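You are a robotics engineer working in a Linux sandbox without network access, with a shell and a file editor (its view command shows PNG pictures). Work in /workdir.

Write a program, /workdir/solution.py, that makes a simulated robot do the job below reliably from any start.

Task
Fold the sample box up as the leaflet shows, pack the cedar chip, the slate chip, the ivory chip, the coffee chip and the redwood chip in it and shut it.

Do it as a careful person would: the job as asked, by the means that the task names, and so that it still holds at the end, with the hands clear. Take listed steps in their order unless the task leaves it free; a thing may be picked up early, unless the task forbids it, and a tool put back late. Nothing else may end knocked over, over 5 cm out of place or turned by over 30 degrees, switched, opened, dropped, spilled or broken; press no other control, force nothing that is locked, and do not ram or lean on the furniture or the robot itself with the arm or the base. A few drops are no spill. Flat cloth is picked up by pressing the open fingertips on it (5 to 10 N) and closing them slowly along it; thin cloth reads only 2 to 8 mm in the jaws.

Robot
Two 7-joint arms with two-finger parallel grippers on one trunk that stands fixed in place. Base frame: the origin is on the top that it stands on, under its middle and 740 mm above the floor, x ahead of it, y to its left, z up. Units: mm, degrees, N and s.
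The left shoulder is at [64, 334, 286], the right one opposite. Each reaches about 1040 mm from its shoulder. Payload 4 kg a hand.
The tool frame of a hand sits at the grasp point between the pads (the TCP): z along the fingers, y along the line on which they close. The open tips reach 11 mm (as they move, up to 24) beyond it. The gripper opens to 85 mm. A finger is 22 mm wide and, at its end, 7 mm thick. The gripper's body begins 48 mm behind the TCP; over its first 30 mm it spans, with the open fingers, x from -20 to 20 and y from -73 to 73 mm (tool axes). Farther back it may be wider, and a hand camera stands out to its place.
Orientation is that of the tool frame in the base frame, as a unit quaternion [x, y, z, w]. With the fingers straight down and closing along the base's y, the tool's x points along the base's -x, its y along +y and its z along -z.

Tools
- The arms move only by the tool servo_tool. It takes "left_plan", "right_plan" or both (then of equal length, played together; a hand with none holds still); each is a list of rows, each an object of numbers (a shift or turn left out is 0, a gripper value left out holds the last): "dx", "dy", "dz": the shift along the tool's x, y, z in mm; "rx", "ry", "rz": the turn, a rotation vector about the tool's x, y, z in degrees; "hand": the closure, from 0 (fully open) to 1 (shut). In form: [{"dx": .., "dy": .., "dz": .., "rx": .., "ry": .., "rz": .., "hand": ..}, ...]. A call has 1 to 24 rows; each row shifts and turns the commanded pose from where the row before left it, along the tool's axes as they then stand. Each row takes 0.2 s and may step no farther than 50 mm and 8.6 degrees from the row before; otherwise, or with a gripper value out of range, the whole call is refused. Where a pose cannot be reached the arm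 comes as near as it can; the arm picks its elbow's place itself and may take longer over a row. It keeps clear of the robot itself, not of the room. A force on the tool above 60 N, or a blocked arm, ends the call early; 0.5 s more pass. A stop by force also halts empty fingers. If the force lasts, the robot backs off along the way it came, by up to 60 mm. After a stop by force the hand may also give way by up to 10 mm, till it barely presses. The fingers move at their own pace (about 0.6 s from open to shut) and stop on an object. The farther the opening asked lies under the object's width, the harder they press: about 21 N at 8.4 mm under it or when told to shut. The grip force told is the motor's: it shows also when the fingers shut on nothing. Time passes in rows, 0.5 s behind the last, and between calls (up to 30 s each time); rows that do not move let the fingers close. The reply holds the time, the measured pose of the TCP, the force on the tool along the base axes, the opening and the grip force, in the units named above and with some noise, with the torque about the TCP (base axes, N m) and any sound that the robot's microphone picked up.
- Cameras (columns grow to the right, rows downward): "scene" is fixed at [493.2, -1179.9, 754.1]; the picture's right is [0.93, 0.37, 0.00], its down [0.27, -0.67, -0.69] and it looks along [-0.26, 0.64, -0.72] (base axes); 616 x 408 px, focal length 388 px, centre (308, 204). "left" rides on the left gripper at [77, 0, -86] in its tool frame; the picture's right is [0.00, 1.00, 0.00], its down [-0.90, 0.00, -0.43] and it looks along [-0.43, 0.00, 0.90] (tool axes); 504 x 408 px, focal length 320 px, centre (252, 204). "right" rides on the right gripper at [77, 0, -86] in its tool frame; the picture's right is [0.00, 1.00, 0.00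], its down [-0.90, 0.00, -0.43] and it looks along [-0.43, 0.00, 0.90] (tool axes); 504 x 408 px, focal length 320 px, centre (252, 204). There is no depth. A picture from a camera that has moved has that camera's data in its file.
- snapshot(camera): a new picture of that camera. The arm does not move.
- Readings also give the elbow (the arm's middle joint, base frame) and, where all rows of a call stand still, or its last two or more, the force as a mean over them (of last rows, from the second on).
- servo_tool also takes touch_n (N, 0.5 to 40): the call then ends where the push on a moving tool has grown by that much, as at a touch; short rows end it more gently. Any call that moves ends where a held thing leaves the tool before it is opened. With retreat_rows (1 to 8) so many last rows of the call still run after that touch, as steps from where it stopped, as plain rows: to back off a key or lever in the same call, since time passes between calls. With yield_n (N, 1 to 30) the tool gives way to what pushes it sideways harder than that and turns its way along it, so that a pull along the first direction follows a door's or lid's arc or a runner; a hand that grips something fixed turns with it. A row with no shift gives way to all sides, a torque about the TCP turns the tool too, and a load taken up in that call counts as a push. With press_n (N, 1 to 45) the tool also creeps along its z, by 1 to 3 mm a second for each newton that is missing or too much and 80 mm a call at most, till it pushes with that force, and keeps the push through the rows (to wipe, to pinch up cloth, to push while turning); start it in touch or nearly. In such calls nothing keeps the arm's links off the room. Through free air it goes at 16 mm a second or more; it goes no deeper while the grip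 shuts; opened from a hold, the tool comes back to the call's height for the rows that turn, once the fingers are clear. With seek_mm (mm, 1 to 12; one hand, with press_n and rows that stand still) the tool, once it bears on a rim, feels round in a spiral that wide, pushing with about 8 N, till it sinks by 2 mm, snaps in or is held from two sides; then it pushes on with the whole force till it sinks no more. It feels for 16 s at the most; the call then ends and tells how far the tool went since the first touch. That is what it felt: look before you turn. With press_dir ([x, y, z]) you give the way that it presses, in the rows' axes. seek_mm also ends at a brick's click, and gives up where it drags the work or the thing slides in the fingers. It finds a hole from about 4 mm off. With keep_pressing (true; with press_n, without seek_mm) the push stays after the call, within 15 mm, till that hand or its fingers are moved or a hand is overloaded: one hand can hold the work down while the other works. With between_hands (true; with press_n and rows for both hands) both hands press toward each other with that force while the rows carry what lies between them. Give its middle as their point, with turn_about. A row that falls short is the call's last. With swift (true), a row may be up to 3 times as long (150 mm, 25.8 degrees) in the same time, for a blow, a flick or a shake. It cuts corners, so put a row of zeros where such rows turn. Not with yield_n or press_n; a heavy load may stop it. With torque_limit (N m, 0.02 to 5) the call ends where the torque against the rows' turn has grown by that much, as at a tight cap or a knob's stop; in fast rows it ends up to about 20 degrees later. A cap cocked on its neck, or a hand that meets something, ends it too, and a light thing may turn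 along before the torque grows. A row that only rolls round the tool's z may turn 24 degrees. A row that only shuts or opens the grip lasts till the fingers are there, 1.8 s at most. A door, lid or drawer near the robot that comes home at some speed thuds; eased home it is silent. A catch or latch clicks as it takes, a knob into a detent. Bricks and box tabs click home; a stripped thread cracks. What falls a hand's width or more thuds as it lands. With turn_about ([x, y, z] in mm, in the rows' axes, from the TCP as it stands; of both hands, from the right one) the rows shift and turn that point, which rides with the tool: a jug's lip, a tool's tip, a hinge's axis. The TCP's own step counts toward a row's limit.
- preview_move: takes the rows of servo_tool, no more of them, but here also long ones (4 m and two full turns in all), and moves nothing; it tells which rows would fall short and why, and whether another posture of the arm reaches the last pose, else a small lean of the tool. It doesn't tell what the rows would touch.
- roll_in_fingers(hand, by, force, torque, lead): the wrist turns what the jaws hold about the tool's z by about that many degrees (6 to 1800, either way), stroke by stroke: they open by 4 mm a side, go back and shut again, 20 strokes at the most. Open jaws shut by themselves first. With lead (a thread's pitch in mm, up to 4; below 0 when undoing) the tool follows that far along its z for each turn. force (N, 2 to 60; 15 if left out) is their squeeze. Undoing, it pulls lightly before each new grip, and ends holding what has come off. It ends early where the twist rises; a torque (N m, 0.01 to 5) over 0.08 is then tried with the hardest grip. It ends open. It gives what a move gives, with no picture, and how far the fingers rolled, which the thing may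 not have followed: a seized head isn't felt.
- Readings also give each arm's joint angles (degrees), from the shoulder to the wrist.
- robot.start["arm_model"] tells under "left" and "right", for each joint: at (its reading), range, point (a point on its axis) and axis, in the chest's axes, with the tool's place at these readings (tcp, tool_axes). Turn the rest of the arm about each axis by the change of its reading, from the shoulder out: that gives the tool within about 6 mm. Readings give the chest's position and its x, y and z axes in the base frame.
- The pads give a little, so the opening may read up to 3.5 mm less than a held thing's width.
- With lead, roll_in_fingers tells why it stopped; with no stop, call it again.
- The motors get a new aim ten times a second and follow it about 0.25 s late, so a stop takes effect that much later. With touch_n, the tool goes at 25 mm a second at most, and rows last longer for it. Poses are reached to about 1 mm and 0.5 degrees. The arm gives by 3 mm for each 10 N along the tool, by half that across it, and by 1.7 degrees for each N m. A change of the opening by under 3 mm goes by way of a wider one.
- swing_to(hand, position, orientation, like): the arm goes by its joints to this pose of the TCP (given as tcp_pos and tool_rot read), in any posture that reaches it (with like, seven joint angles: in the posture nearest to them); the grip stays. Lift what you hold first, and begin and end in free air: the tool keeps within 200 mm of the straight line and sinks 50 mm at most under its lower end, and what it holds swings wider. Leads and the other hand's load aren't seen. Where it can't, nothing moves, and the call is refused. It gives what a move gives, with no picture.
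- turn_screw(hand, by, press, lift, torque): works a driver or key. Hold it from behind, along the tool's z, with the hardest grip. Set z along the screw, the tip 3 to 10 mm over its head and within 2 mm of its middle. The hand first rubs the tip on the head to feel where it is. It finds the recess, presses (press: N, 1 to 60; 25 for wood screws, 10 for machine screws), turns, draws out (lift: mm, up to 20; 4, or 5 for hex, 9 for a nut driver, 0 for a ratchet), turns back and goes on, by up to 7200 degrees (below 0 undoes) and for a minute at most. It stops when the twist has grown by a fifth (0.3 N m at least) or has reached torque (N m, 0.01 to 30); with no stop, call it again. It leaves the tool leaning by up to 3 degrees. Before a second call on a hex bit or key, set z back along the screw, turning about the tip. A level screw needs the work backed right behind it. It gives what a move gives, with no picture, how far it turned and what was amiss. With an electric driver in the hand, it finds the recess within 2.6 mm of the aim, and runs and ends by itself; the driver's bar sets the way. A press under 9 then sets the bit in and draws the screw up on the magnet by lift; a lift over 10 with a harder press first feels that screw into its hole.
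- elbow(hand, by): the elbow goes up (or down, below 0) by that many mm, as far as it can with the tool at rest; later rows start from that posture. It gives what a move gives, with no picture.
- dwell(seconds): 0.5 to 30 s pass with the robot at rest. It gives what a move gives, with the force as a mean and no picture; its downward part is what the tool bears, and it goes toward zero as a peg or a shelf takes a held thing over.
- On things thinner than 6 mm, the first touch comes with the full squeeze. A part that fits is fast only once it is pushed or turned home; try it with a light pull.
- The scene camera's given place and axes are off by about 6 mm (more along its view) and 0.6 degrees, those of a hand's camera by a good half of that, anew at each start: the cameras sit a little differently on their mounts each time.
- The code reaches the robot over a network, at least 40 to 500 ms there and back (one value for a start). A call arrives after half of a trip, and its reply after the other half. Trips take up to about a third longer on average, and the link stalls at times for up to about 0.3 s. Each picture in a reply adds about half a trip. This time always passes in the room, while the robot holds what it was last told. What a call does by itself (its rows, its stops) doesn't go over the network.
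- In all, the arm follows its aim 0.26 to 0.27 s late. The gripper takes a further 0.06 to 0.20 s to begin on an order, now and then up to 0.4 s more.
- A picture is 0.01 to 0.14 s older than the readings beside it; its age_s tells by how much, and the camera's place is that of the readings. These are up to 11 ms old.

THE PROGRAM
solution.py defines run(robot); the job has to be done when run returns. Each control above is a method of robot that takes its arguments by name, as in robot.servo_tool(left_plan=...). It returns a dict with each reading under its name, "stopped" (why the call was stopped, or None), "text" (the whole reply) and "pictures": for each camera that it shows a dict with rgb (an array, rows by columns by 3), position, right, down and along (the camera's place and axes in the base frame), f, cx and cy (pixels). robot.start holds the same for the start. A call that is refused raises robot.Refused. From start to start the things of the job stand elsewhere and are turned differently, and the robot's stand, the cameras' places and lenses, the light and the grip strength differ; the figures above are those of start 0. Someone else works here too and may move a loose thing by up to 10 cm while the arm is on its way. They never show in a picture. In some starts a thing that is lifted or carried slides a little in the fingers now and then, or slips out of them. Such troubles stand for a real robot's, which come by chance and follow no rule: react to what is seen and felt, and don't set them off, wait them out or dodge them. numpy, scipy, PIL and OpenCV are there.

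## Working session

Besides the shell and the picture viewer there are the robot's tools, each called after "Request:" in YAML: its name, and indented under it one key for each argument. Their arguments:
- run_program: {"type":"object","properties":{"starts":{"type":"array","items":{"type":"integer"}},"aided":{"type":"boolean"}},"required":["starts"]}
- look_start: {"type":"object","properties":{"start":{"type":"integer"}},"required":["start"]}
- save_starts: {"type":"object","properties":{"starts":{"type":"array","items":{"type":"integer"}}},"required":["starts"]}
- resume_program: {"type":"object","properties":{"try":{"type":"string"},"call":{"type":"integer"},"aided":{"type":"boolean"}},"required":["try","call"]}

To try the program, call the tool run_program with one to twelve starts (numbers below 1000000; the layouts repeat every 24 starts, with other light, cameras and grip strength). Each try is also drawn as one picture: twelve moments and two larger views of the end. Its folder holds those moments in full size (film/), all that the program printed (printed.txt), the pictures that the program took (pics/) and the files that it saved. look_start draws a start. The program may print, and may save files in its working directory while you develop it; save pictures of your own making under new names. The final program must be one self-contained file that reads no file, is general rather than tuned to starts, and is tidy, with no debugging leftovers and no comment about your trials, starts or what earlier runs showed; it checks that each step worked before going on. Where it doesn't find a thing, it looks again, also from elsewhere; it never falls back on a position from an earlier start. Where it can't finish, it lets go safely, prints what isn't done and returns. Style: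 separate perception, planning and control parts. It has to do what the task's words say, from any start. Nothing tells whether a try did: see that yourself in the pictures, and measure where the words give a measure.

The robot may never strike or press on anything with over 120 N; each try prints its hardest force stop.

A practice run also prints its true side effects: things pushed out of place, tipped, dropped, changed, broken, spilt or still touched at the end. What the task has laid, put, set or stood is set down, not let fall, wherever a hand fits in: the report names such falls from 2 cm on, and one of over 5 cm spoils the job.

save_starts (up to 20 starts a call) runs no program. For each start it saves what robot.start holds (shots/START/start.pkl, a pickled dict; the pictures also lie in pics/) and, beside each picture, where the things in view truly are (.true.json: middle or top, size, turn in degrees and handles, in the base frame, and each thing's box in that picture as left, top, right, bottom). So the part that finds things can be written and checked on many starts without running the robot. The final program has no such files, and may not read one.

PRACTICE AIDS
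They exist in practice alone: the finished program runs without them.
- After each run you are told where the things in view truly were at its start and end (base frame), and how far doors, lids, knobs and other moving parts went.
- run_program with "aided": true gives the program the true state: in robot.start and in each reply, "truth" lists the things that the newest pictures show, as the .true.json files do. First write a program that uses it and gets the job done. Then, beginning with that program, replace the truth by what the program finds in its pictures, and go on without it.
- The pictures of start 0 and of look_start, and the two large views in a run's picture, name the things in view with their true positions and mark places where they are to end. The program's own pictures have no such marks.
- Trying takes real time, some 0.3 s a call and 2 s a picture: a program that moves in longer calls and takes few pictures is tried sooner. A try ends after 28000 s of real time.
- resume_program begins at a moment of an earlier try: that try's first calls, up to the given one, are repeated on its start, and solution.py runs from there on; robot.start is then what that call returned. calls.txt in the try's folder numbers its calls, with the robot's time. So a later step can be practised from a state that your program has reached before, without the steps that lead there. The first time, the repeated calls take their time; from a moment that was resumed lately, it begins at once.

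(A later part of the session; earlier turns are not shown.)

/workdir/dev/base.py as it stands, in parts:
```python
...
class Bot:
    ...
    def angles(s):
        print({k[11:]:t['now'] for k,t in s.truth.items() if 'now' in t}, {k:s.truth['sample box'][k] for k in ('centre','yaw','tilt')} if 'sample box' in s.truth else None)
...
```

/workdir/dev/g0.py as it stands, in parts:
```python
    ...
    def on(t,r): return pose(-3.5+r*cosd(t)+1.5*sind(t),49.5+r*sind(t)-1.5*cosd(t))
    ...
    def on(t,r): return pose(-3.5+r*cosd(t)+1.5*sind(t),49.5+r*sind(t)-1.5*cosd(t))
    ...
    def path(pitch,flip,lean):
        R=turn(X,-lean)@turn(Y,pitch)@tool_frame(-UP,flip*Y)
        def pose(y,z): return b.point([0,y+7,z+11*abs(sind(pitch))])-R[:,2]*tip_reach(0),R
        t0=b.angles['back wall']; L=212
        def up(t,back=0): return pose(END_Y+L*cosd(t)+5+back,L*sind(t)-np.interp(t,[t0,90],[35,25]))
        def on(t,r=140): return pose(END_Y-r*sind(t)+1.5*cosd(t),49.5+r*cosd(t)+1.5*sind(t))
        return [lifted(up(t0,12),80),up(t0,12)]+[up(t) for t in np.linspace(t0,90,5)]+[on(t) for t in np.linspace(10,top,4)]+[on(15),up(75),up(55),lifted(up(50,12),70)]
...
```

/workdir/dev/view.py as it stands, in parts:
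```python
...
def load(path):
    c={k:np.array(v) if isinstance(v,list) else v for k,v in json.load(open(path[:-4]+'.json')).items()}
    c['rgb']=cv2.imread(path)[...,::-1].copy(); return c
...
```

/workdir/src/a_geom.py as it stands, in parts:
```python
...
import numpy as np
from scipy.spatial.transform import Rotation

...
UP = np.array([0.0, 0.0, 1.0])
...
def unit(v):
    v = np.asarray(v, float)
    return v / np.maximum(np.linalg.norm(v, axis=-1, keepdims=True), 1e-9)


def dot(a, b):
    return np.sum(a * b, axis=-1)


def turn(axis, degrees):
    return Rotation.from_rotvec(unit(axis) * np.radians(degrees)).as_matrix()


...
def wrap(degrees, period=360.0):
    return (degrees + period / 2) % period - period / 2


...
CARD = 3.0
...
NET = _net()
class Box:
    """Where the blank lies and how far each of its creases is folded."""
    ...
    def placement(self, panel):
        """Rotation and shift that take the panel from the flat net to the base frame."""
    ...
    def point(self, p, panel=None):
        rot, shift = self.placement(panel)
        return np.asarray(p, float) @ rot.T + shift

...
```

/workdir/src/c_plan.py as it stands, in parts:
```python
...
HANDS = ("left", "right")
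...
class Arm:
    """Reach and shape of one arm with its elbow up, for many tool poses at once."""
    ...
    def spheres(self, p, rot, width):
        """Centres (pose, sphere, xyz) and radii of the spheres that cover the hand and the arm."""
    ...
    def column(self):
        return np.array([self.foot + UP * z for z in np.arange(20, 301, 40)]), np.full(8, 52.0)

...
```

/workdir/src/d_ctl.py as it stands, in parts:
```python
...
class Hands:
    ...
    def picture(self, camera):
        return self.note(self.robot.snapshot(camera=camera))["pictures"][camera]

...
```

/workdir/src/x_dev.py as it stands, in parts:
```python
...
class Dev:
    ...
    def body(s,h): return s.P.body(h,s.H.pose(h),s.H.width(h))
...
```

Request:
resume_program:
  try: "074_start2"
  call: 539
  aided: true

```text
start 2: the program ran to its end; ended at 1205 s after 29 calls; force stops 0; side effects: none; picture: runs/076_start2/film.png
truly, at the start (base frame, mm): sample box middle [285.0, -547.0, 2.0], turned -179.0 degrees; cedar chip middle [235.0, -258.0, 10.0], turned -21.0 degrees; sample box inside top [285.0, -548.0, 3.0], turned -179.0 degrees; slate chip middle [335.0, -249.0, 10.0], turned -178.0 degrees; ivory chip middle [273.0, -144.0, 10.0], turned 155.0 degrees; coffee chip middle [152.0, -151.0, 10.0], turned -4.0 degrees; redwood chip middle [144.0, -254.0, 10.0], turned -98.0 degrees; sample box left side middle [420.0, -544.0, 2.0], turned to 0.0 degrees (shut 90.0, open 0.0); sample box left back ear middle [422.0, -654.0, 2.0], turned to 0.0 degrees (shut 90.0, open 0.0); sample box left front ear middle [418.0, -431.0, 2.0], turned to -0.0 degrees (shut 90.0, open 0.0); sample box left lid wing middle [415.0, -763.0, 2.0], turned to 0.0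 degrees (shut 90.0, open 0.0); sample box back wall middle [287.0, -657.0, 2.0], turned to -0.0 degrees (shut 90.0, open 0.0); sample box front wall middle [282.0, -436.0, 2.0], turned to -0.0 degrees (shut 90.0, open 0.0); sample box lid middle [289.0, -763.0, 2.0], turned to 0.0 degrees (shut 90.0, open 0.0); sample box wall top middle [282.0, -408.0, 2.0], turned to -0.0 degrees (shut 90.0, open 0.0); sample box inner wall middle [281.0, -382.0, 2.0], turned to -0.0 degrees (shut 90.0, open 0.0)
truly, at the end (base frame, mm): sample box middle [318.0, -385.0, 2.0], turned -53.0 degrees; sample box inside top [319.0, -384.0, 3.0], turned -53.0 degrees; sample box lid middle [322.0, -383.0, 49.0], turned to 90.0 degrees (shut 90.0, open 0.0); sample box wall top middle [251.0, -435.0, 50.0], turned to 83.9 degrees (shut 90.0, open 0.0); sample box lid flap middle [258.0, -430.0, 28.0], turned to 95.9 degrees (shut 90.0, open 0.0); sample box inner wall middle [254.0, -433.0, 27.0], turned to 95.2 degrees (shut 90.0, open 0.0); sample box front wall middle [248.0, -437.0, 26.0], turned to 89.4 degrees (shut 90.0, open 0.0); sample box left front ear middle [202.0, -368.0, 26.0], turned to 89.6 degrees (shut 90.0, open 0.0); sample box right lid wing middle [383.0, -471.0, 30.0], turned to 87.7 degrees (shut 90.0, open 0.0); sample box left lid wing middle [255.0, -298.0, 30.0], turned to 87.7 degrees (shut 90.0, open 0.0); sample box right side middle [385.0, -475.0, 26.0], turned to 89.2 degrees (shut 90.0, open 0.0); sample box left side middle [252.0, -295.0, 26.0], turned to 89.2 degrees (shut 90.0, open 0.0); sample box back wall middle [387.0, -334.0, 26.0], turned to 90.5 degrees (shut 90.0, open 0.0); sample box left back ear middle [334.0, -268.0, 26.0], turned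 to 90.0 degrees (shut 90.0, open 0.0)
truly, parts that move: sample box left side turns from 90 (shut) to 0 (open) degrees: 0 at the start, 0 to 89.2 on the way, 89.2 at the end; sample box left back ear turns from 90 (shut) to 0 (open) degrees: 0 at the start, 0 to 90 on the way, 90 at the end; sample box left front ear turns from 90 (shut) to 0 (open) degrees: -0 at the start, -0 to 89.9 on the way, 89.6 at the end; sample box left lid wing turns from 90 (shut) to 0 (open) degrees: 0 at the start, 0 to 87.7 on the way, 87.7 at the end; sample box back wall turns from 90 (shut) to 0 (open) degrees: -0 at the start, -0 to 90.5 on the way, 90.5 at the end; sample box front wall turns from 90 (shut) to 0 (open) degrees: -0 at the start, -0 to 89.4 on the way, 89.4 at the end; sample box lid turns from 90 (shut) to 0 (open) degrees: 0 at the start, 0 to 90 on the way, 90 at the end; sample box wall top turns from 90 (shut) to 0 (open) degrees: -0 at the start, -0 to 83.9 on the way, 83.9 at the end
 best right 14.8 (10, 0)
mid box [ 318. -385.    2.] -53.0 0 {'bw': 90, 'lid': 71, 'lf': 96, 'rlw': 87, 'llw': 87} | r tip [ -0.1 -29.9  92.6] w 0.0 F [1.  0.3 0.7]
elbow [77, 47] 6 43.6
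down box [ 318. -385.    2.] -53.0 0 {'bw': 90, 'lid': 90, 'lf': 96, 'rlw': 88, 'llw': 88} | r tip [ -0.6 -34.3  51.7] w 0.0 F [0.1 1.5 4.6]
held box [ 318. -385.    2.] -53.0 0 {'bw': 90, 'lid': 90, 'lf': 96, 'rlw': 88, 'llw': 88} | r tip [ -1.  -35.1  51.2] w 0.0 F [1.3 0.1 1.7]
free box [ 318. -385.    2.] -53.0 0 {'bw': 90, 'lid': 90, 'lf': 96, 'rlw': 88, 'llw': 88} | r tip [ -2.9 -35.5 213.6] w 0.0 F [-0.1  0.3 -0.3]
later box [ 318. -385.    2.] -53.0 0 {'bw': 90, 'lid': 90, 'lf': 96, 'rlw': 88, 'llw': 88} | r tip [ -2.9 -35.  213.6] w 0.0 F [-0.2 -0.4  0. ]
later box [ 318. -385.    2.] -53.0 0 {'bw': 90, 'lid': 90, 'lf': 96, 'rlw': 88, 'llw': 88} | r tip [ -2.9 -35.  213.6] w 0.0 F [ 0.3 -0.6  0.5]
later box [ 318. -385.    2.] -53.0 0 {'bw': 90, 'lid': 90, 'lf': 96, 'rlw': 88, 'llw': 88} | r tip [ -2.9 -35.  213.6] w 0.0 F [ 0.7  1.1 -0.7]
```

```bash
cd /workdir && python - <<'E'
import cv2,numpy as np,json,collections
ims=[]
names=collections.Counter(); sizes=collections.Counter()
for k in range(24):
    im=cv2.imread(f'shots/{k}/pics/000_scene.png'); im=cv2.resize(im,(462,306),interpolation=cv2.INTER_AREA); cv2.putText(im,str(k),(5,20),0,.7,(0,255,255),2); ims.append(im)
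    seen={}
    for c in ('scene','left','right'):
        t=json.load(open(f'shots/{k}/pics/000_{c}.true.json'))
        t=t if isinstance(t,list) else t.get('things',t)
        for o in t: seen[o['name']]=o
    for n,o in seen.items(): names[n]+=1; sizes[n,tuple(o.get('size',()))]+=1
print(names); print([ (k,v) for k,v in sizes.items() if 'chip' in k[0] or k[0] in('sample box','leaflet')])
cv2.imwrite('pics/a.png',np.vstack([np.hstack(ims[i:i+4]) for i in range(0,12,4)]))
cv2.imwrite('pics/b.png',np.vstack([np.hstack(ims[i:i+4]) for i in range(12,24,4)]))
E
```

```text
Counter({'sample box': 24, 'cedar chip': 24, 'slate chip': 24, 'ivory chip': 24, 'sample box inside': 23, 'coffee chip': 23, 'redwood chip': 22, 'sample box back wall': 22, 'sample box left side': 21, 'sample box left front ear': 21, 'sample box left back ear': 20, 'sample box front wall': 19, 'sample box left lid wing': 17, 'sample box wall top': 17, 'sample box inner wall': 15, 'sample box lid': 13, 'green t-shirt': 13, 'sample box right back ear': 7, 'sample box lid flap': 6, 'sample box right side': 6, 'leaflet': 5, 'sample box right lid wing': 5, 'sample box right front ear': 5})
[(('sample box', (223.0, 173.0, 3.0)), 24), (('cedar chip', (45.0, 70.0, 19.0)), 24), (('slate chip', (45.0, 70.0, 19.0)), 24), (('ivory chip', (45.0, 70.0, 19.0)), 24), (('coffee chip', (45.0, 70.0, 19.0)), 23), (('redwood chip', (45.0, 70.0, 19.0)), 22), (('leaflet', (420.0, 193.0, 265.0)), 5)]
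```

View /workdir/pics/a.png

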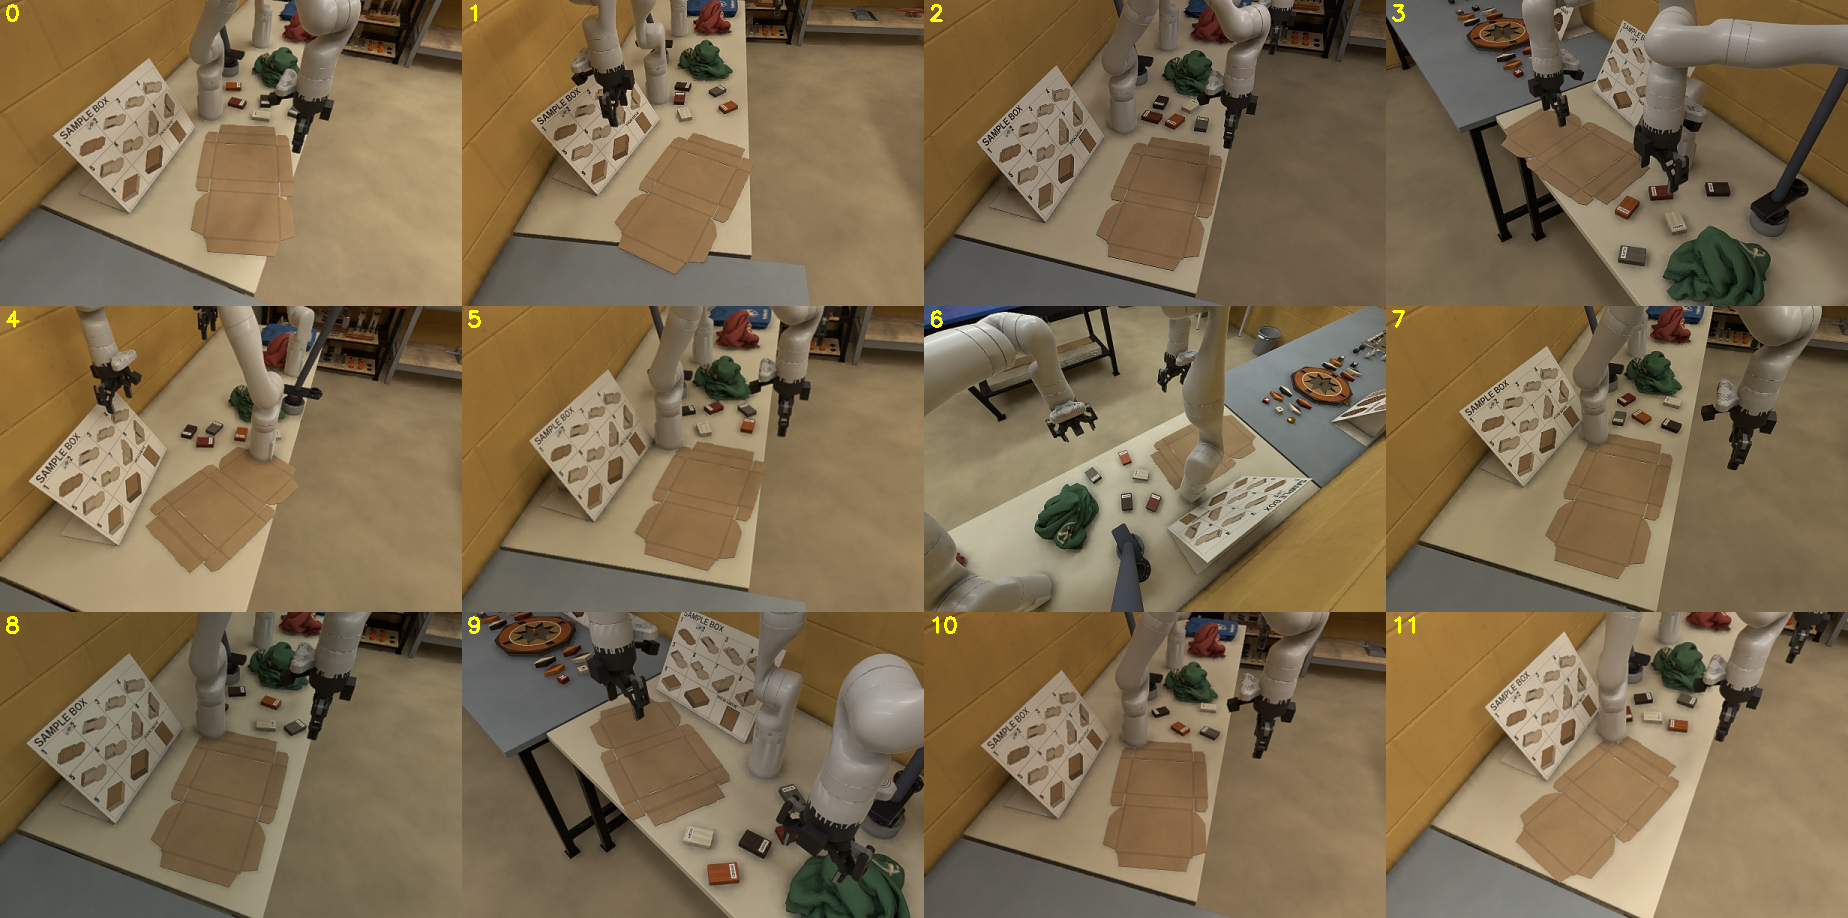

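View /workdir/pics/b.png

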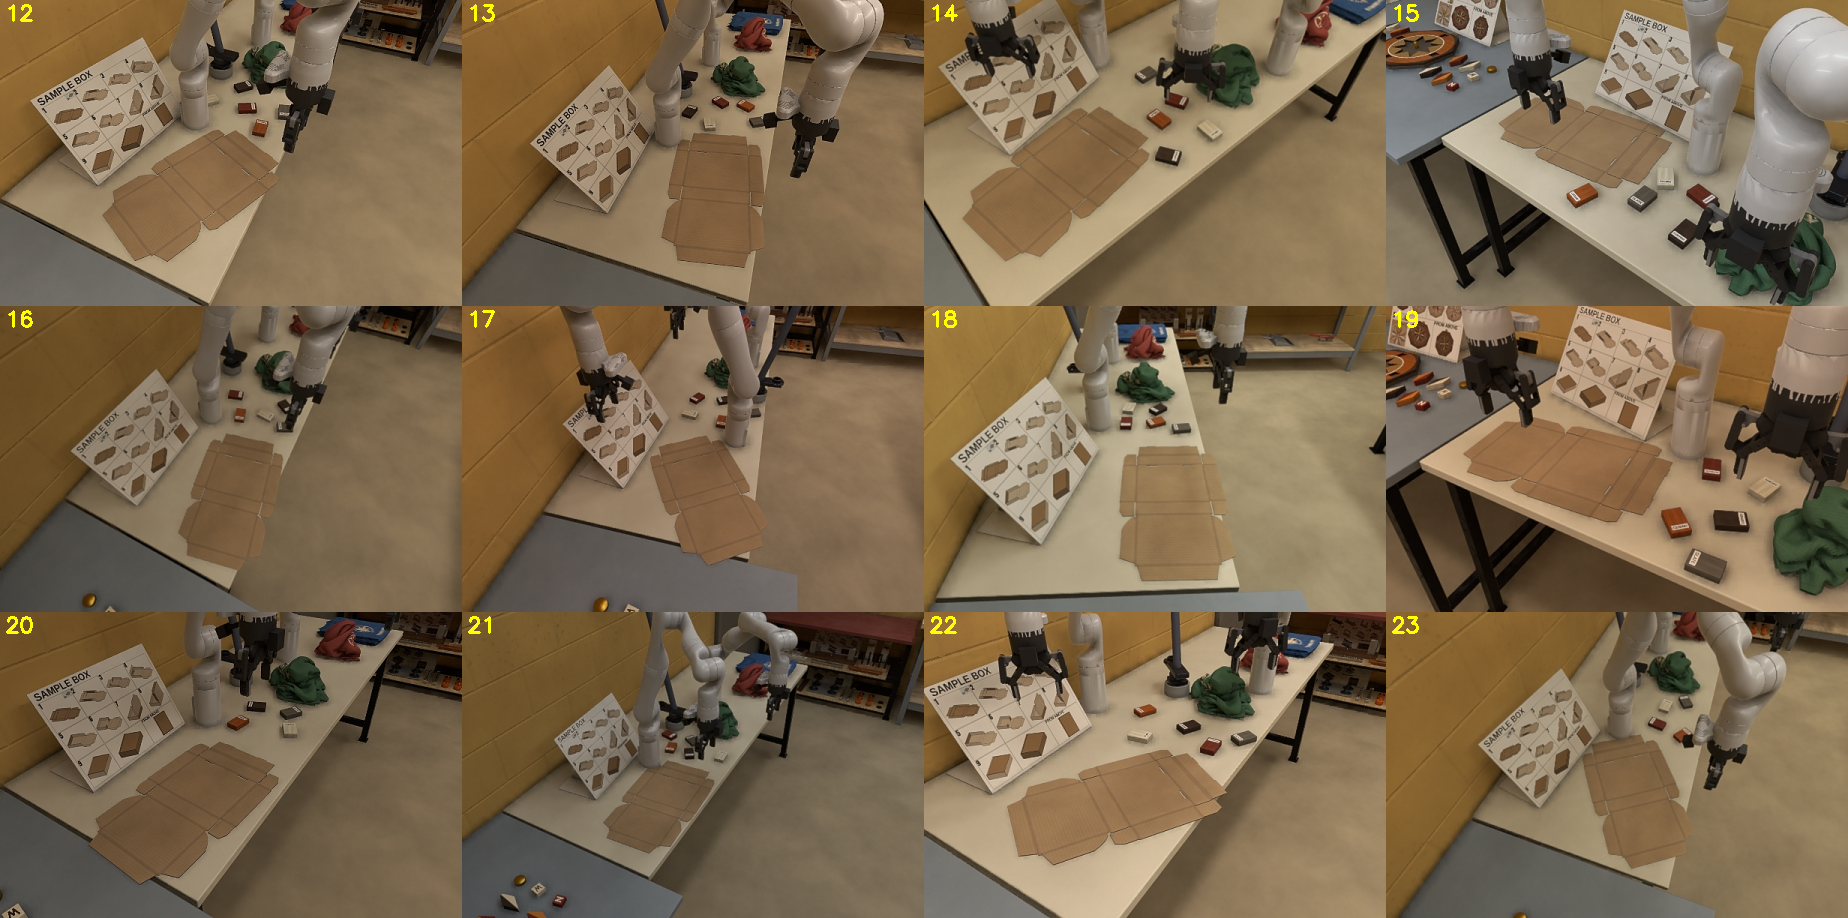

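```bash
cd /workdir && sed -n 236,270p dev/g0.py; grep -l "click" runs/05[0-1]*/printed.txt; tail -22 runs/049_start2/printed.txt | cut -c1-260 | grep -v "^      M" ; cat runs/050_start2/printed.txt | cut -c1-260 | head -20; ls runs/050_start2; cat dev/view.py
```

```text
    pose=stylus(D.box,name,along,pitch,flip)
    def far(t): return stylus(D.box,name,along,np.interp(t,[t0,80],[p0,pitch]),flip)
    def up(t,back=0): return far(t)(L*cosd(t)+5+back,L*sind(t)-np.interp(t,[t0,65,90],[28,14,26]))
    a=up(t0,12); D.travel(h,lifted(a,80)); H.move(h,[a],step=20)
    for ts in ((t0,t0+8,t0+16),(t0+24,65),(75,85),(90,95)):
        H.move(h,[up(t) for t in ts],step=8); rep(ts[-1])
    def on(t,r): return pose(-3.5+r*cosd(t)+1.5*sind(t),49.5+r*sind(t)-1.5*cosd(t))
    over=[on(t,np.interp(t,[90,176],[27,38])) for t in (110,130,150,165,178)]
    _,spread,down,shut=roll_path(pose)
    for tag,part in zip(('over1','over','spread','down1','down','shut1','shut'),(over[:2],over[2:],spread,down[:2],down[2:],shut[:3],shut[3:])):
        H.move(h,part,step=10); rep(tag)
    H.move(h,[pose(-10.5-15,12,30)]*3+[pose(-25.5,100,30)]); rep('free'); D.release(g)
def front(D,L=99):
    H=D.H; name='front wall'
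    h,poses,info,hp=front_plan(D); g=other(h); along,pitch,flip,p0=info
    take_hold(D,g,hp,24); D.look(g); D.say('hold',g); rep0=reporter(D,h,name)
    def rep(tag): D.look('scene',g); rep0(tag)
    t0=D.box.angles[name]
    pose=stylus(D.box,name,along,pitch,flip)
    def far(t): return stylus(D.box,name,along,np.interp(t,[t0,80],[p0,pitch]),flip)
    def up(t,back=0): return far(t)(L*cosd(t)+5+back,L*sind(t)-np.interp(t,[t0,65,90],[28,14,9]))
    a=up(t0,12); D.travel(h,lifted(a,80)); H.move(h,[a],step=20)
    H.move(h,[up(t) for t in (t0,t0+8,t0+16,t0+24,65,75,85,92)],step=8); rep(92)
    pose=stylus(D.box,name,along,pitch,flip)
    def on(t,r): return pose(-3.5+r*cosd(t)+1.5*sind(t),49.5+r*sind(t)-1.5*cosd(t))
    over=[on(t,np.interp(t,[90,140,176],[43,38,38])) for t in (105,120,135,150,165,178)]
    _,spread,down,shut=roll_path(pose)
    for tag,part in zip(('over1','over2','over','spread','down1','down','shut1','shut'),(over[:2],over[2:4],over[4:],spread,down[:2],down[2:],shut[:3],shut[3:])):
        H.move(h,part,step=10); rep(tag)
        if H.force(h)[2]>22: break
    H.move(h,[pose(-10.5-15,12,30)]*3*(tag=='shut')+[pose(-25.5,100,30)]); rep('free'); D.release(g)
def dwell(D,t): D.H.note(D.robot.dwell(seconds=t))
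def crimp_path(b,name,skew,flip,m0=45,end=143,depth=23):
    L=40 if 'wing' in name else 38; lam=b.angles['back wall']; c5=b.angles['lid']; f0=b.angles[name]
    def pose(phi,m=0,w=0,k=1,back=0):
runs/050_start2/printed.txt
hold box [ 279. -596.    2.] -72.0 0 {'fw': 29, 'wt': 1, 'rs': 90, 'rfe': 88, 'rbe': -29, 'ls': 88, 'lfe': 88, 'lbe': -18} | l tip [-54.3  67.1   8.6] w 0.0 F [-7.4 -0.  22.4]
92 box [ 283. -597.    2.] -72.0 0 {'fw': 64, 'wt': 30, 'iw': 15, 'rs': 90, 'rfe': 88, 'rbe': -29, 'ls': 88, 'lfe': 88, 'lbe': -18} | r tip [-49.8 -99.9  92.8] w 0.0 F [ 1.7 -2.   6.7]
over1 box [ 283. -598.    1.] -72.0 0 {'fw': 80, 'wt': 36, 'iw': 14, 'rs': 90, 'rfe': 88, 'rbe': -29, 'ls': 88, 'lfe': 89, 'lbe': -18} | r tip [-49.9 -71.2  87.2] w 0.0 F [-1.3 -1.1  6.2]
over2 box [ 283. -598.    2.] -72.0 0 {'fw': 90, 'wt': 46, 'iw': 12, 'rs': 90, 'rfe': 88, 'rbe': -29, 'ls': 88, 'lfe': 89, 'lbe': -18} | r tip [-49.8 -58.5  72.8] w 0.0 F [ 0.9 -1.4  5.2]
over box [ 283. -598.    2.] -72.0 0 {'fw': 90, 'wt': 76, 'iw': 11, 'rs': 90, 'rfe': 88, 'rbe': -29, 'ls': 89, 'lfe': 89, 'lbe': -18} | r tip [-49.7 -52.1  54.7] w 0.0 F [ 0.6 -0.5  4.9]
spread box [ 283. -598.    2.] -72.0 0 {'fw': 84, 'wt': 85, 'iw': 9, 'rs': 90, 'rfe': 88, 'rbe': -29, 'ls': 88, 'lfe': 89, 'lbe': -18} | r tip [-50.1 -74.5  54.4] w 48.2 F [2.  0.5 3.2]
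down1 box [ 283. -598.    1.] -72.0 0 {'fw': 85, 'wt': 92, 'iw': 21, 'rs': 90, 'rfe': 88, 'rbe': -29, 'ls': 90, 'lfe': 89, 'lbe': -18} | r tip [-50.2 -71.4  40.8] w 43.3 F [-0.1  1.4  6.3]
down box [ 283. -598.    2.] -72.0 0 {'fw': 90, 'wt': 98, 'iw': 46, 'rs': 90, 'rfe': 88, 'rbe': -29, 'ls': 90, 'lfe': 89, 'lbe': -18} | r tip [-49.7 -71.6  16.5] w 33.1 F [0.6 2.2 4.5]
shut1 box [ 283. -598.    1.] -72.0 0 {'fw': 89, 'wt': 89, 'iw': 73, 'rs': 90, 'rfe': 88, 'rbe': -29, 'ls': 90, 'lfe': 89, 'lbe': -18} | r tip [-49.6 -78.3  15. ] w 21.6 F [-1.3  7.8  9.7]
shut box [ 282. -598.    1.] -72.0 0 {'fw': 89, 'wt': 75, 'iw': 95, 'rs': 90, 'rfe': 88, 'rbe': -29, 'ls': 90, 'lfe': 89, 'lbe': -18} | r tip [-49.5 -80.9  15.7] w 15.7 F [-1.3  2.8 10.9]
free box [ 282. -598.    2.] -72.0 0 {'fw': 90, 'wt': 78, 'iw': 100, 'rs': 90, 'rfe': 88, 'rbe': -29, 'ls': 90, 'lfe': 89, 'lbe': -18} | r tip [-51.3 -82.7  99. ] w 30.5 F [-0.3 -0.   0. ]
FRONT box [ 278. -593.    2.] -72.0 0 {'fw': 90, 'wt': 79, 'iw': 100, 'rs': 90, 'rfe': 88, 'rbe': -29, 'ls': 90, 'lfe': 89, 'lbe': -18}
time_s: 371.4 / left_tcp_pos: [334.1, 659.6, 301.8] / left_tool_rot: [0.906, 0.422, 0.0, -0.001] / left_force: [0.0, 0.9, -0.6] / left_moment: [-0.02, -0.03, -0.02] / lef
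down box [ 278. -593.    2.] -72.0 0 {'fw': 90, 'wt': 79, 'iw': 100, 'rs': 90, 'rbe': -29, 'ls': 90, 'lfe': 90, 'lbe': -18} | r tip [  2.3 -82.9   8.6] w 30.0 F [0.4 0.5 0.4]
[] 0.1
time_s: 374.7 / left_tcp_pos: [334.1, 659.6, 301.8] / left_tool_rot: [0.906, 0.422, 0.0, -0.001] / left_force: [0.2, 0.5, 0.6] / left_mean force: [-0.03, -0.04, 0.02] / l
shut box [ 278. -592.    2.] -72.0 0 {'fw': 90, 'wt': 80, 'iw': 101, 'rs': 90, 'rbe': -29, 'ls': 90, 'lfe': 90, 'lbe': -18} | r tip [  2.3 -83.1   9.4] w 9.4 F [-0.3  0.2  0.9]
[] 44.9
time_s: 379.0 / left_tcp_pos: [334.1, 659.6, 301.8] / left_tool_rot: [0.906, 0.422, 0.0, -0.001] / left_force: [-0.2, 0.2, 1.2] / left_mean force: [0.01, 0.1, -0.05] / le
held box [ 278. -592.    2.] -72.0 0 {'fw': 90, 'wt': 80, 'iw': 101, 'rs': 90, 'rbe': -29, 'ls': 90, 'lfe': 90, 'lbe': -18} | r tip [  2.2 -83.1   9.4] w 9.4 F [-0.3  0.1 -1.1]
[] 44.9
time_s: 381.6 / left_tcp_pos: [334.0, 659.6, 302.0] / left_tool_rot: [0.906, 0.422, 0.0, -0.001] / left_force: [-0.2, 0.6, -0.6] / left_moment: [0.04, -0.01, -0.02] / lef
open box [ 278. -592.    2.] -72.0 0 {'fw': 90, 'wt': 80, 'iw': 99, 'rs': 90, 'rbe': -29, 'ls': 90, 'lfe': 90, 'lbe': -18} | r tip [  2.3 -85.2  69.4] w 29.9 F [ 0.3 -0.8 -1.5]
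[] 0.1
time_s: 387.3 / left_tcp_pos: [334.1, 658.8, 301.4] / left_tool_rot: [0.906, 0.422, 0.0, -0.001] / left_force: [-0.7, 0.4, -0.2] / left_mean force: [0.13, 0.13, -0.08] / 
press box [ 278. -592.    2.] -72.0 0 {'fw': 90, 'wt': 84, 'iw': 95, 'rs': 90, 'rbe': -29, 'ls': 90, 'lfe': 90, 'lbe': -18} | r tip [  2.  -82.8  50.8] w 0.1 F [-3.1 -0.7 13.2]
['heard: click, click'] 34.8
time_s: 390.4 / left_tcp_pos: [334.1, 658.7, 301.7] / left_tool_rot: [0.906, 0.422, 0.0, -0.001] / left_force: [1.3, 0.1, -0.7] / left_moment: [0.0, -0.01, -0.01] / left_
free box [ 278. -592.    2.] -72.0 0 {'fw': 89, 'wt': 84, 'iw': 95, 'rs': 90, 'rbe': -29, 'ls': 90, 'lfe': 90, 'lbe': -18} | r tip [  1.9 -81.8 115.7] w 0.1 F [-0.3 -0.7  0.6]
[] 35.6
time_s: 390.4
left_tcp_pos: [334.1, 658.7, 301.7]
calls.txt
film
film.png
pics
printed.txt
solution.py
import cv2, json, numpy as np
def load(path):
    c={k:np.array(v) if isinstance(v,list) else v for k,v in json.load(open(path[:-4]+'.json')).items()}
    c['rgb']=cv2.imread(path)[...,::-1].copy(); return c
def proj(c,P):
    d=np.asarray(P,float)-c['position']; z=d@c['along']
    return np.stack([c['cx']+c['f']*(d@c['right'])/z,c['cy']+c['f']*(d@c['down'])/z],-1)
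def rect(c,o,yaw,x0,x1,y0,y1,s=2,z=3):
    X,Y=np.meshgrid(np.arange(x0,x1,1/s),np.arange(y1,y0,-1/s))
    a=np.radians(yaw); P=np.stack([o[0]+X*np.cos(a)-Y*np.sin(a),o[1]+X*np.sin(a)+Y*np.cos(a),X*0+z],-1)
    uv=(proj(c,P)-0.5).astype(np.float32)
    return cv2.remap(c['rgb'],uv[...,0],uv[...,1],cv2.INTER_CUBIC)
```

```bash
cd /workdir && cat > dev/p0.py <<'E'
import sys,pickle,json; sys.path.insert(0,'dev'); sys.path.insert(0,'.')
from view import *
np.set_printoptions(precision=2,suppress=True,linewidth=200)
s=pickle.load(open('shots/2/start.pkl','rb')); print([k for k in s]); print({k:(v if np.size(v)<5 else np.shape(v)) for k,v in s['pictures']['left'].items()})
print(json.load(open('shots/2/pics/000_scene.true.json'))[:2] if isinstance(json.load(open('shots/2/pics/000_scene.true.json')),list) else '')
def f(im,x,y):
    x,y=int(x*616/462),int(y*616/462); c=np.log(im[y-2:y+3,x-2:x+3].reshape(-1,3).astype(float).mean(0)+4); return np.array([c[1],c[0]-c[2],2*c[1]-c[0]-c[2]])
pts={0:dict(table=(160,225),table2=(110,235),card=(245,210),floor=(340,200),floor2=(400,120),leaf=(143,175),wall=(60,60),grey=(80,270),shirt=(275,65),arm=(210,100)),
 3:dict(table=(215,265),table2=(300,215),card=(190,155),floor=(130,270),floor2=(40,200),leaf=(222,75),wall=(380,120),grey=(70,80),shirt=(330,270),arm=(330,40)),
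 21:dict(table=(100,205),table2=(270,125),card=(200,185),floor=(330,220),floor2=(400,150),leaf=(125,160),wall=(60,60),grey=(80,250),shirt=(265,110),arm=(187,130)),
 19:dict(table=(180,220),table2=(350,220),card=(240,165),floor=(200,280),floor2=(20,290),leaf=(205,75),wall=(130,30),grey=(20,130),shirt=(440,230),arm=(305,120))}
for k,P in pts.items():
    im=load(f'shots/{k}/pics/000_scene.png')['rgb']; t=f(im,*P['table']); print(k,t,' '.join(f'{n}{f(im,*p)-t}' for n,p in P.items() if n!='table'))
E
python dev/p0.py
```

```text
['stopped', 'text', 'time_s', 'left_tcp_pos', 'left_tool_rot', 'left_force', 'left_moment', 'left_width', 'left_gripper_force', 'left_joint angles', 'left_elbow', 'right_tcp_pos', 'right_tool_rot', 'right_force', 'right_moment', 'right_width', 'right_gripper_force', 'right_joint angles', 'right_elbow', 'chest position', 'chest axes', 'pictures', 'arm_model']
{'position': array([459.7, -86.7, 361.3]), 'right': array([ 0.,  1., -0.]), 'down': array([ 0.9 , -0.  ,  0.43]), 'along': array([ 0.43, -0.  , -0.9 ]), 'f': 319.5, 'cx': 252.0, 'cy': 204.0, 'age_s': 0.026, 'rgb': (408, 504, 3)}

0 [5.12 0.33 0.12] table2[-1.    0.14  0.05] card[-0.29  0.29  0.01] floor[-0.13  0.1   0.01] floor2[-0.08  0.09  0.03] leaf[ 0.04 -0.08 -0.05] wall[-0.47  0.65  0.27] grey[-0.39 -0.26 -0.07] shirt[-1.29  0.07  0.56] arm[-0.38 -0.06 -0.06]
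3 [4.25 0.46 0.16] table2[ 0.54 -0.16 -0.06] card[ 0.34  0.13 -0.04] floor[ 0.35 -0.07 -0.03] floor2[ 0.33 -0.07 -0.03] leaf[ 0.81 -0.28 -0.12] wall[0.1  0.52 0.27] grey[ 0.45 -0.46 -0.12] shirt[ 0.04 -0.42  0.46] arm[ 0.7  -0.35 -0.14]
21 [4.79 0.28 0.1 ] table2[-0.55 -0.13  0.15] card[-0.21  0.25  0.  ] floor[-0.13  0.06  0.02] floor2[-0.07  0.05  0.01] leaf[ 0.1  -0.11 -0.06] wall[-0.32  0.62  0.27] grey[-0.3  -0.3  -0.08] shirt[-0.63 -0.33  0.55] arm[-0.49 -0.03 -0.06]
19 [5.07 0.41 0.07] table2[-1.52  0.32 -0.1 ] card[-0.44  0.3   0.02] floor[-0.88  0.24  0.05] floor2[-0.36  0.12  0.03] leaf[-0.   -0.06 -0.04] wall[-0.6   0.51  0.18] grey[-0.28 -0.26 -0.06] shirt[-1.38 -0.22  0.65] arm[-0.24 -0.08 -0.07]
```

```bash
cd /workdir && cat > src/b_see.py <<'E'


# ======================================================================================
# Perception
# ======================================================================================

BRIGHT, WARM, GREEN = range(3)
CARD_TINT = np.array([-0.25, 1.0, 0.0])
CHANNEL_GAIN = np.array([1.0, 1.6, 1.6])


def sampled(image, uv):
    """The image, interpolated at pixel positions of any shape."""
    flat = (uv.reshape(-1, 2) - 0.5).astype(np.float32)
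    padded = np.resize(flat, (-(-max(len(flat), 1) // 256), 256, 2))
    values = cv2.remap(image, padded, None, cv2.INTER_LINEAR, borderMode=cv2.BORDER_REPLICATE)
    return values.reshape(padded.shape[0] * 256, -1)[:len(flat)].reshape(uv.shape[:-1] + image.shape[2:])


def rim(outline, step, margin=3.0):
    """Points along a polygon's sides, with their outward normals."""
    outline = np.asarray(outline, float)
    ahead = np.roll(outline, -1, 0)
    winding = np.sign(np.sum(outline[:, 0] * ahead[:, 1] - outline[:, 1] * ahead[:, 0]))
    points, normals = [], []
    for a, b in zip(outline, ahead):
        length = np.linalg.norm(b - a) - 2 * margin
        count = int(round(length / step))
        along = unit(b - a)
        points += [a + along * (margin + length * (k + 0.5) / count) for k in range(count)]
        normals += [winding * np.array([along[1], -along[0]])] * max(count, 0)
    return np.array(points).reshape(-1, 2), np.array(normals).reshape(-1, 2)


def level(points, height=0.0):
    return np.concatenate([points, np.full((*points.shape[:-1], 1), height)], -1)


class View:
    """One picture as brightness, warmth and greenness, with its camera and the robot as it then stood."""

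    def __init__(self, camera, picture, robot_body, mounts):
        red, green, blue = np.log(cv2.GaussianBlur(picture["rgb"].astype(np.float32), (0, 0), 0.7) + 6).transpose(2, 0, 1)
        self.colours = np.dstack([green, red - blue, 2 * green - red - blue])
        self.camera, self.mounts, self.body = camera, mounts, robot_body
        self.focal, self.centre = picture["f"], np.array([picture["cx"], picture["cy"]])
        self.given = np.array(picture["position"]), unit([picture[k] for k in ("right", "down", "along")]).T
        self.free = self._free_of_robot()

    def place(self, mount=None):
        """Position and axes of the camera, corrected by how it sits on its mount."""
        mount = self.mounts[self.camera] if mount is None else mount
        position, axes = self.given
        return position + axes @ mount[:3], axes @ Rotation.from_rotvec(mount[3:], degrees=True).as_matrix()

    def project(self, points, mount=None):
        position, axes = self.place(mount)
        seen = (points - position) @ axes
        depth = np.maximum(seen[..., 2], 1.0)
        return self.centre + self.focal * seen[..., :2] / depth[..., None], depth

    def rays(self, uv):
        """Directions through the pixels, scaled to a depth of one."""
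        return level((uv - self.centre) / self.focal, 1.0) @ self.place()[1].T

    def _free_of_robot(self):
        """For every fourth pixel, the depth up to which the robot hides nothing."""
        height, width = self.colours.shape[:2]
        rays = self.rays(np.dstack(np.meshgrid(np.arange(2, width, 4.0), np.arange(2, height, 4.0))))
        centres, radii = self.body[0] - self.place()[0], self.body[1]
        apart = np.linalg.norm(centres, axis=1) > radii + 5
        along = unit(rays) @ centres[apart].T
        hit = (along > 0) & (dot(centres, centres)[apart] - along ** 2 < (radii[apart] + 3) ** 2)
        return np.where(hit, along, 1e4).min(-1) / np.linalg.norm(rays, axis=-1)

    def shows(self, points, border=4):
        """Which points lie in the picture and are not behind the robot."""
        uv, depth = self.project(points)
        height, width = self.colours.shape[:2]
        inside = (depth > 30) & (uv > border).all(-1) & (uv < [width - border, height - border]).all(-1)
        cell = np.clip(uv // 4, 0, np.array(self.free.shape[::-1]) - 1).astype(int)
        return inside & (depth < self.free[cell[..., 1], cell[..., 0]] + 15)

    def colour(self, points):
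        return sampled(self.colours, self.project(points)[0])


def strongest_placement(view, field, shape, spots, yaws):
    """Where a shape (points, weights) scores most on a per-pixel field: (x, y, yaw, score)."""
    points, weights = shape
    best = (0, 0, 0, -np.inf)
    for yaw in yaws:
        placed = level(spots)[:, None] + points @ turn(UP, yaw).T
        scores = (sampled(field, view.project(placed)[0]) * view.shows(placed)) @ weights
        if scores.max() > best[3]:
            best = (*spots[scores.argmax()], yaw, scores.max())
    return best


def search(view, field, shape, spots, step):
    """The placement of a shape, by a coarse search over the spots and two finer ones."""
    x, y, yaw, score = strongest_placement(view, field, shape, spots, range(0, 360, 10))
    for size, angle in ((step, 10), (step / 4, 2.5)):
        near = lattice((x - size, y - size), (x + size, y + size), size / 4).reshape(-1, 2)
        x, y, yaw, score = strongest_placement(view, field, shape, near, yaw + np.linspace(-angle, angle, 9))
    return np.array([x, y]), yaw, score


def lattice(low, high, step):
    return np.dstack(np.meshgrid(*[np.arange(a, b + step / 2, step) for a, b in zip(low, high)], indexing="ij"))


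# ---- the blank -----------------------------------------------------------------------

RIMS = {panel: rim(NET[panel][3], 8.0) for panel in NET}
HULLS = {panel: ConvexHull(NET[panel][3]).equations for panel in NET}


def covers(panel, flat, margin=0.0):
    return (flat @ HULLS[panel][:, :2].T + HULLS[panel][:, 2] < margin).all(-1)


def on_blank(flat, margin=0.0):
    return np.any([covers(panel, flat, margin) for panel in NET], 0)


def find_blank(view):
    """The flat blank in a picture, to some mm, as the outline that is warmer inside than outside."""
    points, normals = (np.concatenate(part) for part in zip(*(rim(NET[panel][3], 30.0) for panel in NET)))
    outer = ~on_blank(points + normals * 14)
    points, normals = points[outer], normals[outer]
    shape = level(np.concatenate([points - normals * 16, points + normals * 16]), CARD), len(points)
    warmth = cv2.GaussianBlur(view.colours[..., WARM] - 1.2 * np.maximum(view.colours[..., GREEN] - 0.15, 0), (0, 0), 1.5)
    spots = lattice((-900, -1200), (1100, 1200), 25).reshape(-1, 2)
    spots = spots[view.shows(level(spots))]

    def best_of(spots, yaws):
        found = []
        for yaw in yaws:
            placed = level(spots)[:, None] + shape[0] @ turn(UP, yaw).T
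            values, seen = sampled(warmth, view.project(placed)[0]), view.shows(placed)
            steps = np.clip(values[:, :shape[1]] - values[:, shape[1]:], -0.15, 0.15) / 0.15
            scores = (steps * (seen[:, :shape[1]] & seen[:, shape[1]:])).mean(1)
            found.append((scores.max(), *spots[scores.argmax()], yaw))
        return max(found)

    score, x, y, yaw = best_of(spots, range(0, 360, 6))
    score, x, y, yaw = best_of(lattice((x - 24, y - 24), (x + 24, y + 24), 4).reshape(-1, 2), yaw + np.arange(-6, 7))
    return Box((x, y), yaw), score


def first_hits(box, position, rays):
    """Depth and panel number of the first panel that each ray meets; no panel gives -1."""
    depths = []
    for panel in NET:
        rot, shift = box.placement(panel)
        start, way = (position - shift) @ rot, rays @ rot
        depth = (CARD / 2 - start[2]) / np.where(abs(way[:, 2]) < 1e-6, 1e-6, way[:, 2])
        depths.append(np.where((depth > 0) & covers(panel, start[:2] + depth[:, None] * way[:, :2], 0.5), depth, np.inf))
    depths = np.array(depths)
    return depths.min(0), np.where(np.isfinite(depths.min(0)), depths.argmin(0), -1)


class Edges:
    """The card's edges that a view should show, and the colour steps found across them."""

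    def __init__(self, box, view):
        position = view.place()[0]
        flat, panels, normals, uvs, depths, faces = [], [], [], [], [], []
        for number, (panel, (points, outward)) in enumerate(RIMS.items()):
            (low, depth), (high, _) = (view.project(box.point(level(points, z), panel)) for z in (0, CARD))
            along = view.project(box.point(level(points + outward[:, ::-1] * [1, -1]), panel))[0] - low
            normal = unit(along[:, ::-1] * [1, -1])
            normal *= np.sign(dot(normal, view.project(box.point(level(points + outward), panel))[0] - low))[:, None]
            upper = dot(high - low, normal) > 0
            flat.append(level(points) + np.outer(upper, UP * CARD))
            uvs.append(np.where(upper[:, None], high, low))
            panels.append(np.full(len(points), number)), normals.append(normal), depths.append(depth)
            faces.append(box.placement(panel)[0][:, 2])
        flat, panels, normals, uvs, depths = map(np.concatenate, (flat, panels, normals, uvs, depths))
        self.flat, self.panels, self.view = flat, panels, view
        keep, outer, faces = view.shows(self.points(box), 7), np.ones(len(flat), bool), np.array(faces)
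        for pixels in (2.0, 4.5):
            depth, behind = first_hits(box, position, view.rays(uvs + normals * pixels))
            alike = abs(dot(faces[behind], faces[panels])) > 0.9
            keep &= (behind < 0) | ((depth > depths - 8) & ~(alike & (depth < depths + 20)))
            outer &= behind < 0
        self.flat, self.panels, self.outer = flat[keep], panels[keep], outer[keep]
        self.uv, self.normals, self.pixel = uvs[keep], normals[keep], depths[keep] / view.focal

    def points(self, box):
        rots, shifts = (np.array(part) for part in zip(*map(box.placement, NET)))
        return np.einsum("nij,nj->ni", rots[self.panels], self.flat) + shifts[self.panels]

    def steps(self, offsets):
        """How clearly (1 is a clear edge) the picture steps at these pixel offsets from each edge."""
        at = self.uv[:, None] + offsets[..., None] * self.normals[:, None]
        step = sampled(self.view.colours, at - self.normals[:, None]) - sampled(self.view.colours, at + self.normals[:, None])
        return np.where(self.outer[:, None], step @ CARD_TINT / 0.16, np.linalg.norm(step, axis=-1) / 0.25)

    def evidence(self, slack=2.0):
        """For each edge point, from -0.5 where the picture shows no edge to 0.5 where it does."""
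        offsets = np.outer(0.6 + slack / self.pixel, np.linspace(-1, 1, 5))
        return np.clip(self.steps(offsets).max(1, initial=0), 0, 1) - 0.5

    def matches(self, reach):
        """Pixel offset of the likeliest step within `reach` mm of each edge, and its weight."""
        span = 1.5 + reach / self.pixel
        grid = np.linspace(-1, 1, 21)
        steps = self.steps(np.outer(span, grid))
        peak = np.clip((np.tanh(steps / 1.5) * (1 - 0.35 * grid ** 2)).argmax(1), 1, 19)
        before, top, after = (steps[np.arange(len(peak)), peak + k] for k in (-1, 0, 1))
        fine = np.clip(0.5 * (after - before) / np.maximum(2 * top - before - after, 1e-3), -1, 1)
        weight = np.clip(top, 0, 1) ** 2 * (top > 0.3) * np.where(self.outer, 1.0, 0.15)
        return span * (grid[peak] + 0.1 * fine), weight


def fit_box(box, views, creases=(), cameras=(), reaches=(12, 8, 5, 3, 2, 1.5)):
    """The box's place and the named creases' angles that fit the pictures best.

    The mounts of the named cameras are fitted along, in place.
    """
    mounts = views[0].mounts
    spread = np.r_[30, 30, 10, [25] * len(creases), [v for camera in cameras for v in MOUNT_PLAY[camera]]]
    prior = np.r_[box.origin[:2], box.yaw, [box.angles[name] for name in creases], np.zeros(6 * len(cameras))]
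    state = np.concatenate([prior[:3 + len(creases)], *(mounts[camera] for camera in cameras)])

    def box_of(state):
        return Box(state[:2], state[2], box.angles | dict(zip(creases, state[3:])))

    for reach in reaches:
        now = box_of(state)
        nudged = [box_of(state + 0.01 * row) for row in np.eye(len(state))[:3 + len(creases)]]
        normal, pull = np.diag(spread ** -2.0), (prior - state) / spread ** 2
        for view in views:
            edges = Edges(now, view)
            offset, weight = edges.matches(reach)
            slopes = np.zeros((len(offset), len(state)))
            for k, moved in enumerate(nudged):
                slopes[:, k] = dot(view.project(edges.points(moved))[0] - edges.uv, edges.normals) / 0.01
            for k in range(6 * (view.camera in cameras)):
                uv = view.project(edges.points(now), mounts[view.camera] + 0.01 * np.eye(6)[k])[0]
                slopes[:, 3 + len(creases) + 6 * cameras.index(view.camera) + k] = dot(uv - edges.uv, edges.normals) / 0.01
            weight = weight / (1 + (offset / (0.7 + 0.5 * reach / edges.pixel)) ** 2) / (1 + edges.pixel ** -2)
            normal, pull = normal + slopes.T @ (slopes * weight[:, None]), pull + slopes.T @ (offset * weight)
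        state = state + np.linalg.solve(normal, pull)
        for camera, mount in zip(cameras, state[3 + len(creases):].reshape(-1, 6)):
            mounts[camera] = mount
    return box_of(state)


MOUNT_PLAY = {"scene": [6, 6, 10, 0.6, 0.6, 0.6], "left": [3, 3, 5, 0.35, 0.35, 0.35], "right": [3, 3, 5, 0.35, 0.35, 0.35]}


def agreement(box, views):
    """The share of the box's expected outline that the pictures show, and how many points that rests on."""
    found = np.concatenate([edges.evidence()[edges.outer] for edges in (Edges(box, view) for view in views)])
    return (found.mean() + 0.5 if len(found) else 0.0), len(found)
E
python - <<'E'
import re
s=open('/workdir/src/a_geom.py').read()
s=s.replace("from scipy.spatial.transform import Rotation","from scipy import ndimage, sparse\nfrom scipy.spatial import ConvexHull\nfrom scipy.spatial.transform import Rotation")
open('/workdir/src/a_geom.py','w').write(s)
E
cat > dev/lib.py <<'E'
import pickle,json,sys,time,os,glob
for _f in ('a_geom','b_see','c_plan'): exec(compile(open(f'/workdir/src/{_f}.py').read(),_f,'exec'))
np.set_printoptions(precision=1,suppress=True,linewidth=200)
def start(k): return pickle.load(open(f'/workdir/shots/{k}/start.pkl','rb'))
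def truth(k):
    T={}
    for c in ('scene','left','right'):
        t=json.load(open(f'/workdir/shots/{k}/pics/000_{c}.true.json')); t=t if isinstance(t,list) else t['things']
        T|={o['name']:o for o in t}
    return T
def robot_body(s,r):
    C,R=[],[]
    for h in HANDS:
        a=Arm(s,h); p=np.array(r[h+'_tcp_pos']); rot=Rotation.from_quat(r[h+'_tool_rot']).as_matrix()
        c,rr=a.spheres(p[None],rot[None],r[h+'_width']); C+=[c[0],a.column()[0]]; R+=[rr,a.column()[1]]
    return np.concatenate(C),np.concatenate(R)
def draw(view,box=None,scale=2,rgb=None):
    im=np.exp(np.dstack([view.colours[...,0]-view.colours[...,2]/2-view.colours[...,1]/2,view.colours[...,0],view.colours[...,0]-view.colours[...,2]/2+view.colours[...,1]/2]))-6
    im=cv2.resize(np.clip(im,0,255).astype(np.uint8),None,fx=scale,fy=scale,interpolation=cv2.INTER_CUBIC)
    if box is not None:
        e=Edges(box,view)
        for uv,o,ev in zip(e.uv,e.outer,e.evidence()): cv2.circle(im,tuple(((uv*scale-.5)*8).astype(int)),9,((0,255,0) if o else (255,255,0)) if ev>0 else (0,0,255) if o else (255,0,255),-1,cv2.LINE_AA,3)
    return im
E
cat > dev/p1.py <<'E'
exec(open('/workdir/dev/lib.py').read())
for k in range(24):
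    s=start(k); T=truth(k)['sample box']; M={c:np.zeros(6) for c in MOUNT_PLAY}; t=time.time()
    V={c:View(c,p,robot_body(s,s),M) for c,p in s['pictures'].items()}
    b,sc=find_blank(V['scene']); t1=time.time(); f=fit_box(b,[V['scene']])
    print(k,round(sc,2),b.origin[:2]-T['centre'][:2],round(wrap(b.yaw-T['yaw'])),'|',f.origin[:2]-T['centre'][:2],round(wrap(f.yaw-T['yaw']),1),np.round(agreement(f,[V['scene']]),2).tolist(),round(t1-t,1),round(time.time()-t1,2))
E
python dev/p1.py
```

```text
0 0.95 [ 2. -2.] 2 | [ 9.7 -4.6] -0.5 [0.9, 173.0] 3.9 0.06
1 1.0 [-4. -2.] 1 | [-1.  -3.8] 0.8 [0.97, 180.0] 4.0 0.05
2 1.0 [-2.  9.] 2 | [0.2 2. ] -0.1 [1.0, 179.0] 3.6 0.05
3 0.78 [7. 5.] 2 | [8. 7.] 0.4 [0.89, 156.0] 1.9 0.05
4 0.9 [  9. -12.] -1 | [  7.4 -12.3] 0.4 [0.92, 164.0] 4.1 0.05
5 1.0 [19. 24.] -2 | [11.9 18.5] 0.4 [0.87, 179.0] 4.0 0.05
6 0.42 [-187. -181.] -174 | [-182.4 -192.7] -175.7 [0.55, 123.0] 2.5 0.04
7 0.94 [ 3. 12.] -2 | [-1.1  3.5] 0.1 [0.94, 173.0] 3.2 0.04
8 0.99 [ 14. -12.] -2 | [  4.6 -11.9] -0.4 [0.96, 182.0] 2.8 0.05
9 0.94 [-8.  5.] 2 | [-1.7 -0.8] 0.7 [0.99, 172.0] 1.6 0.04
10 0.98 [1. 9.] -1 | [-5.5  4.1] 0.3 [0.98, 177.0] 3.7 0.04
11 0.99 [  7. -13.] -1 | [ 1.6 -7.2] 0.7 [0.97, 184.0] 2.1 0.04
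12 1.0 [4. 6.] -2 | [ 2.1 -0.7] -1.1 [0.98, 184.0] 2.5 0.04
13 1.0 [ 14. -10.] -2 | [ 12.2 -13. ] -0.7 [0.95, 181.0] 2.9 0.04
14 1.0 [-18.  -8.] 2 | [ -8.  -10.5] 0.3 [1.0, 184.0] 1.6 0.04
15 0.89 [ 4. 12.] -1 | [3.2 2.1] -0.2 [0.99, 165.0] 1.2 0.04
16 1.0 [13.  6.] 1 | [10.8 -0.2] 0.5 [0.85, 181.0] 3.8 0.05
17 1.0 [-9. -8.] 0 | [-10.6  -6.5] -1.0 [0.86, 180.0] 4.7 0.05
18 1.0 [-1.  4.] -1 | [-0.1 -0.4] -0.3 [0.89, 180.0] 4.0 0.04
19 0.98 [-13.   0.] -2 | [-16.9  -3.8] -0.6 [0.99, 175.0] 1.4 0.04
20 1.0 [18. 15.] -2 | [15.6  8. ] 0.3 [1.0, 182.0] 3.3 0.04
21 0.95 [ -3. -22.] 1 | [ -3.8 -17.8] 0.7 [0.96, 177.0] 3.9 0.04
22 0.96 [-14.  -5.] 1 | [-11.4  -0.2] -0.0 [0.97, 184.0] 3.1 0.04
23 1.0 [10.  3.] -1 | [10.3 -2.1] 0.5 [0.93, 181.0] 2.9 0.05
```

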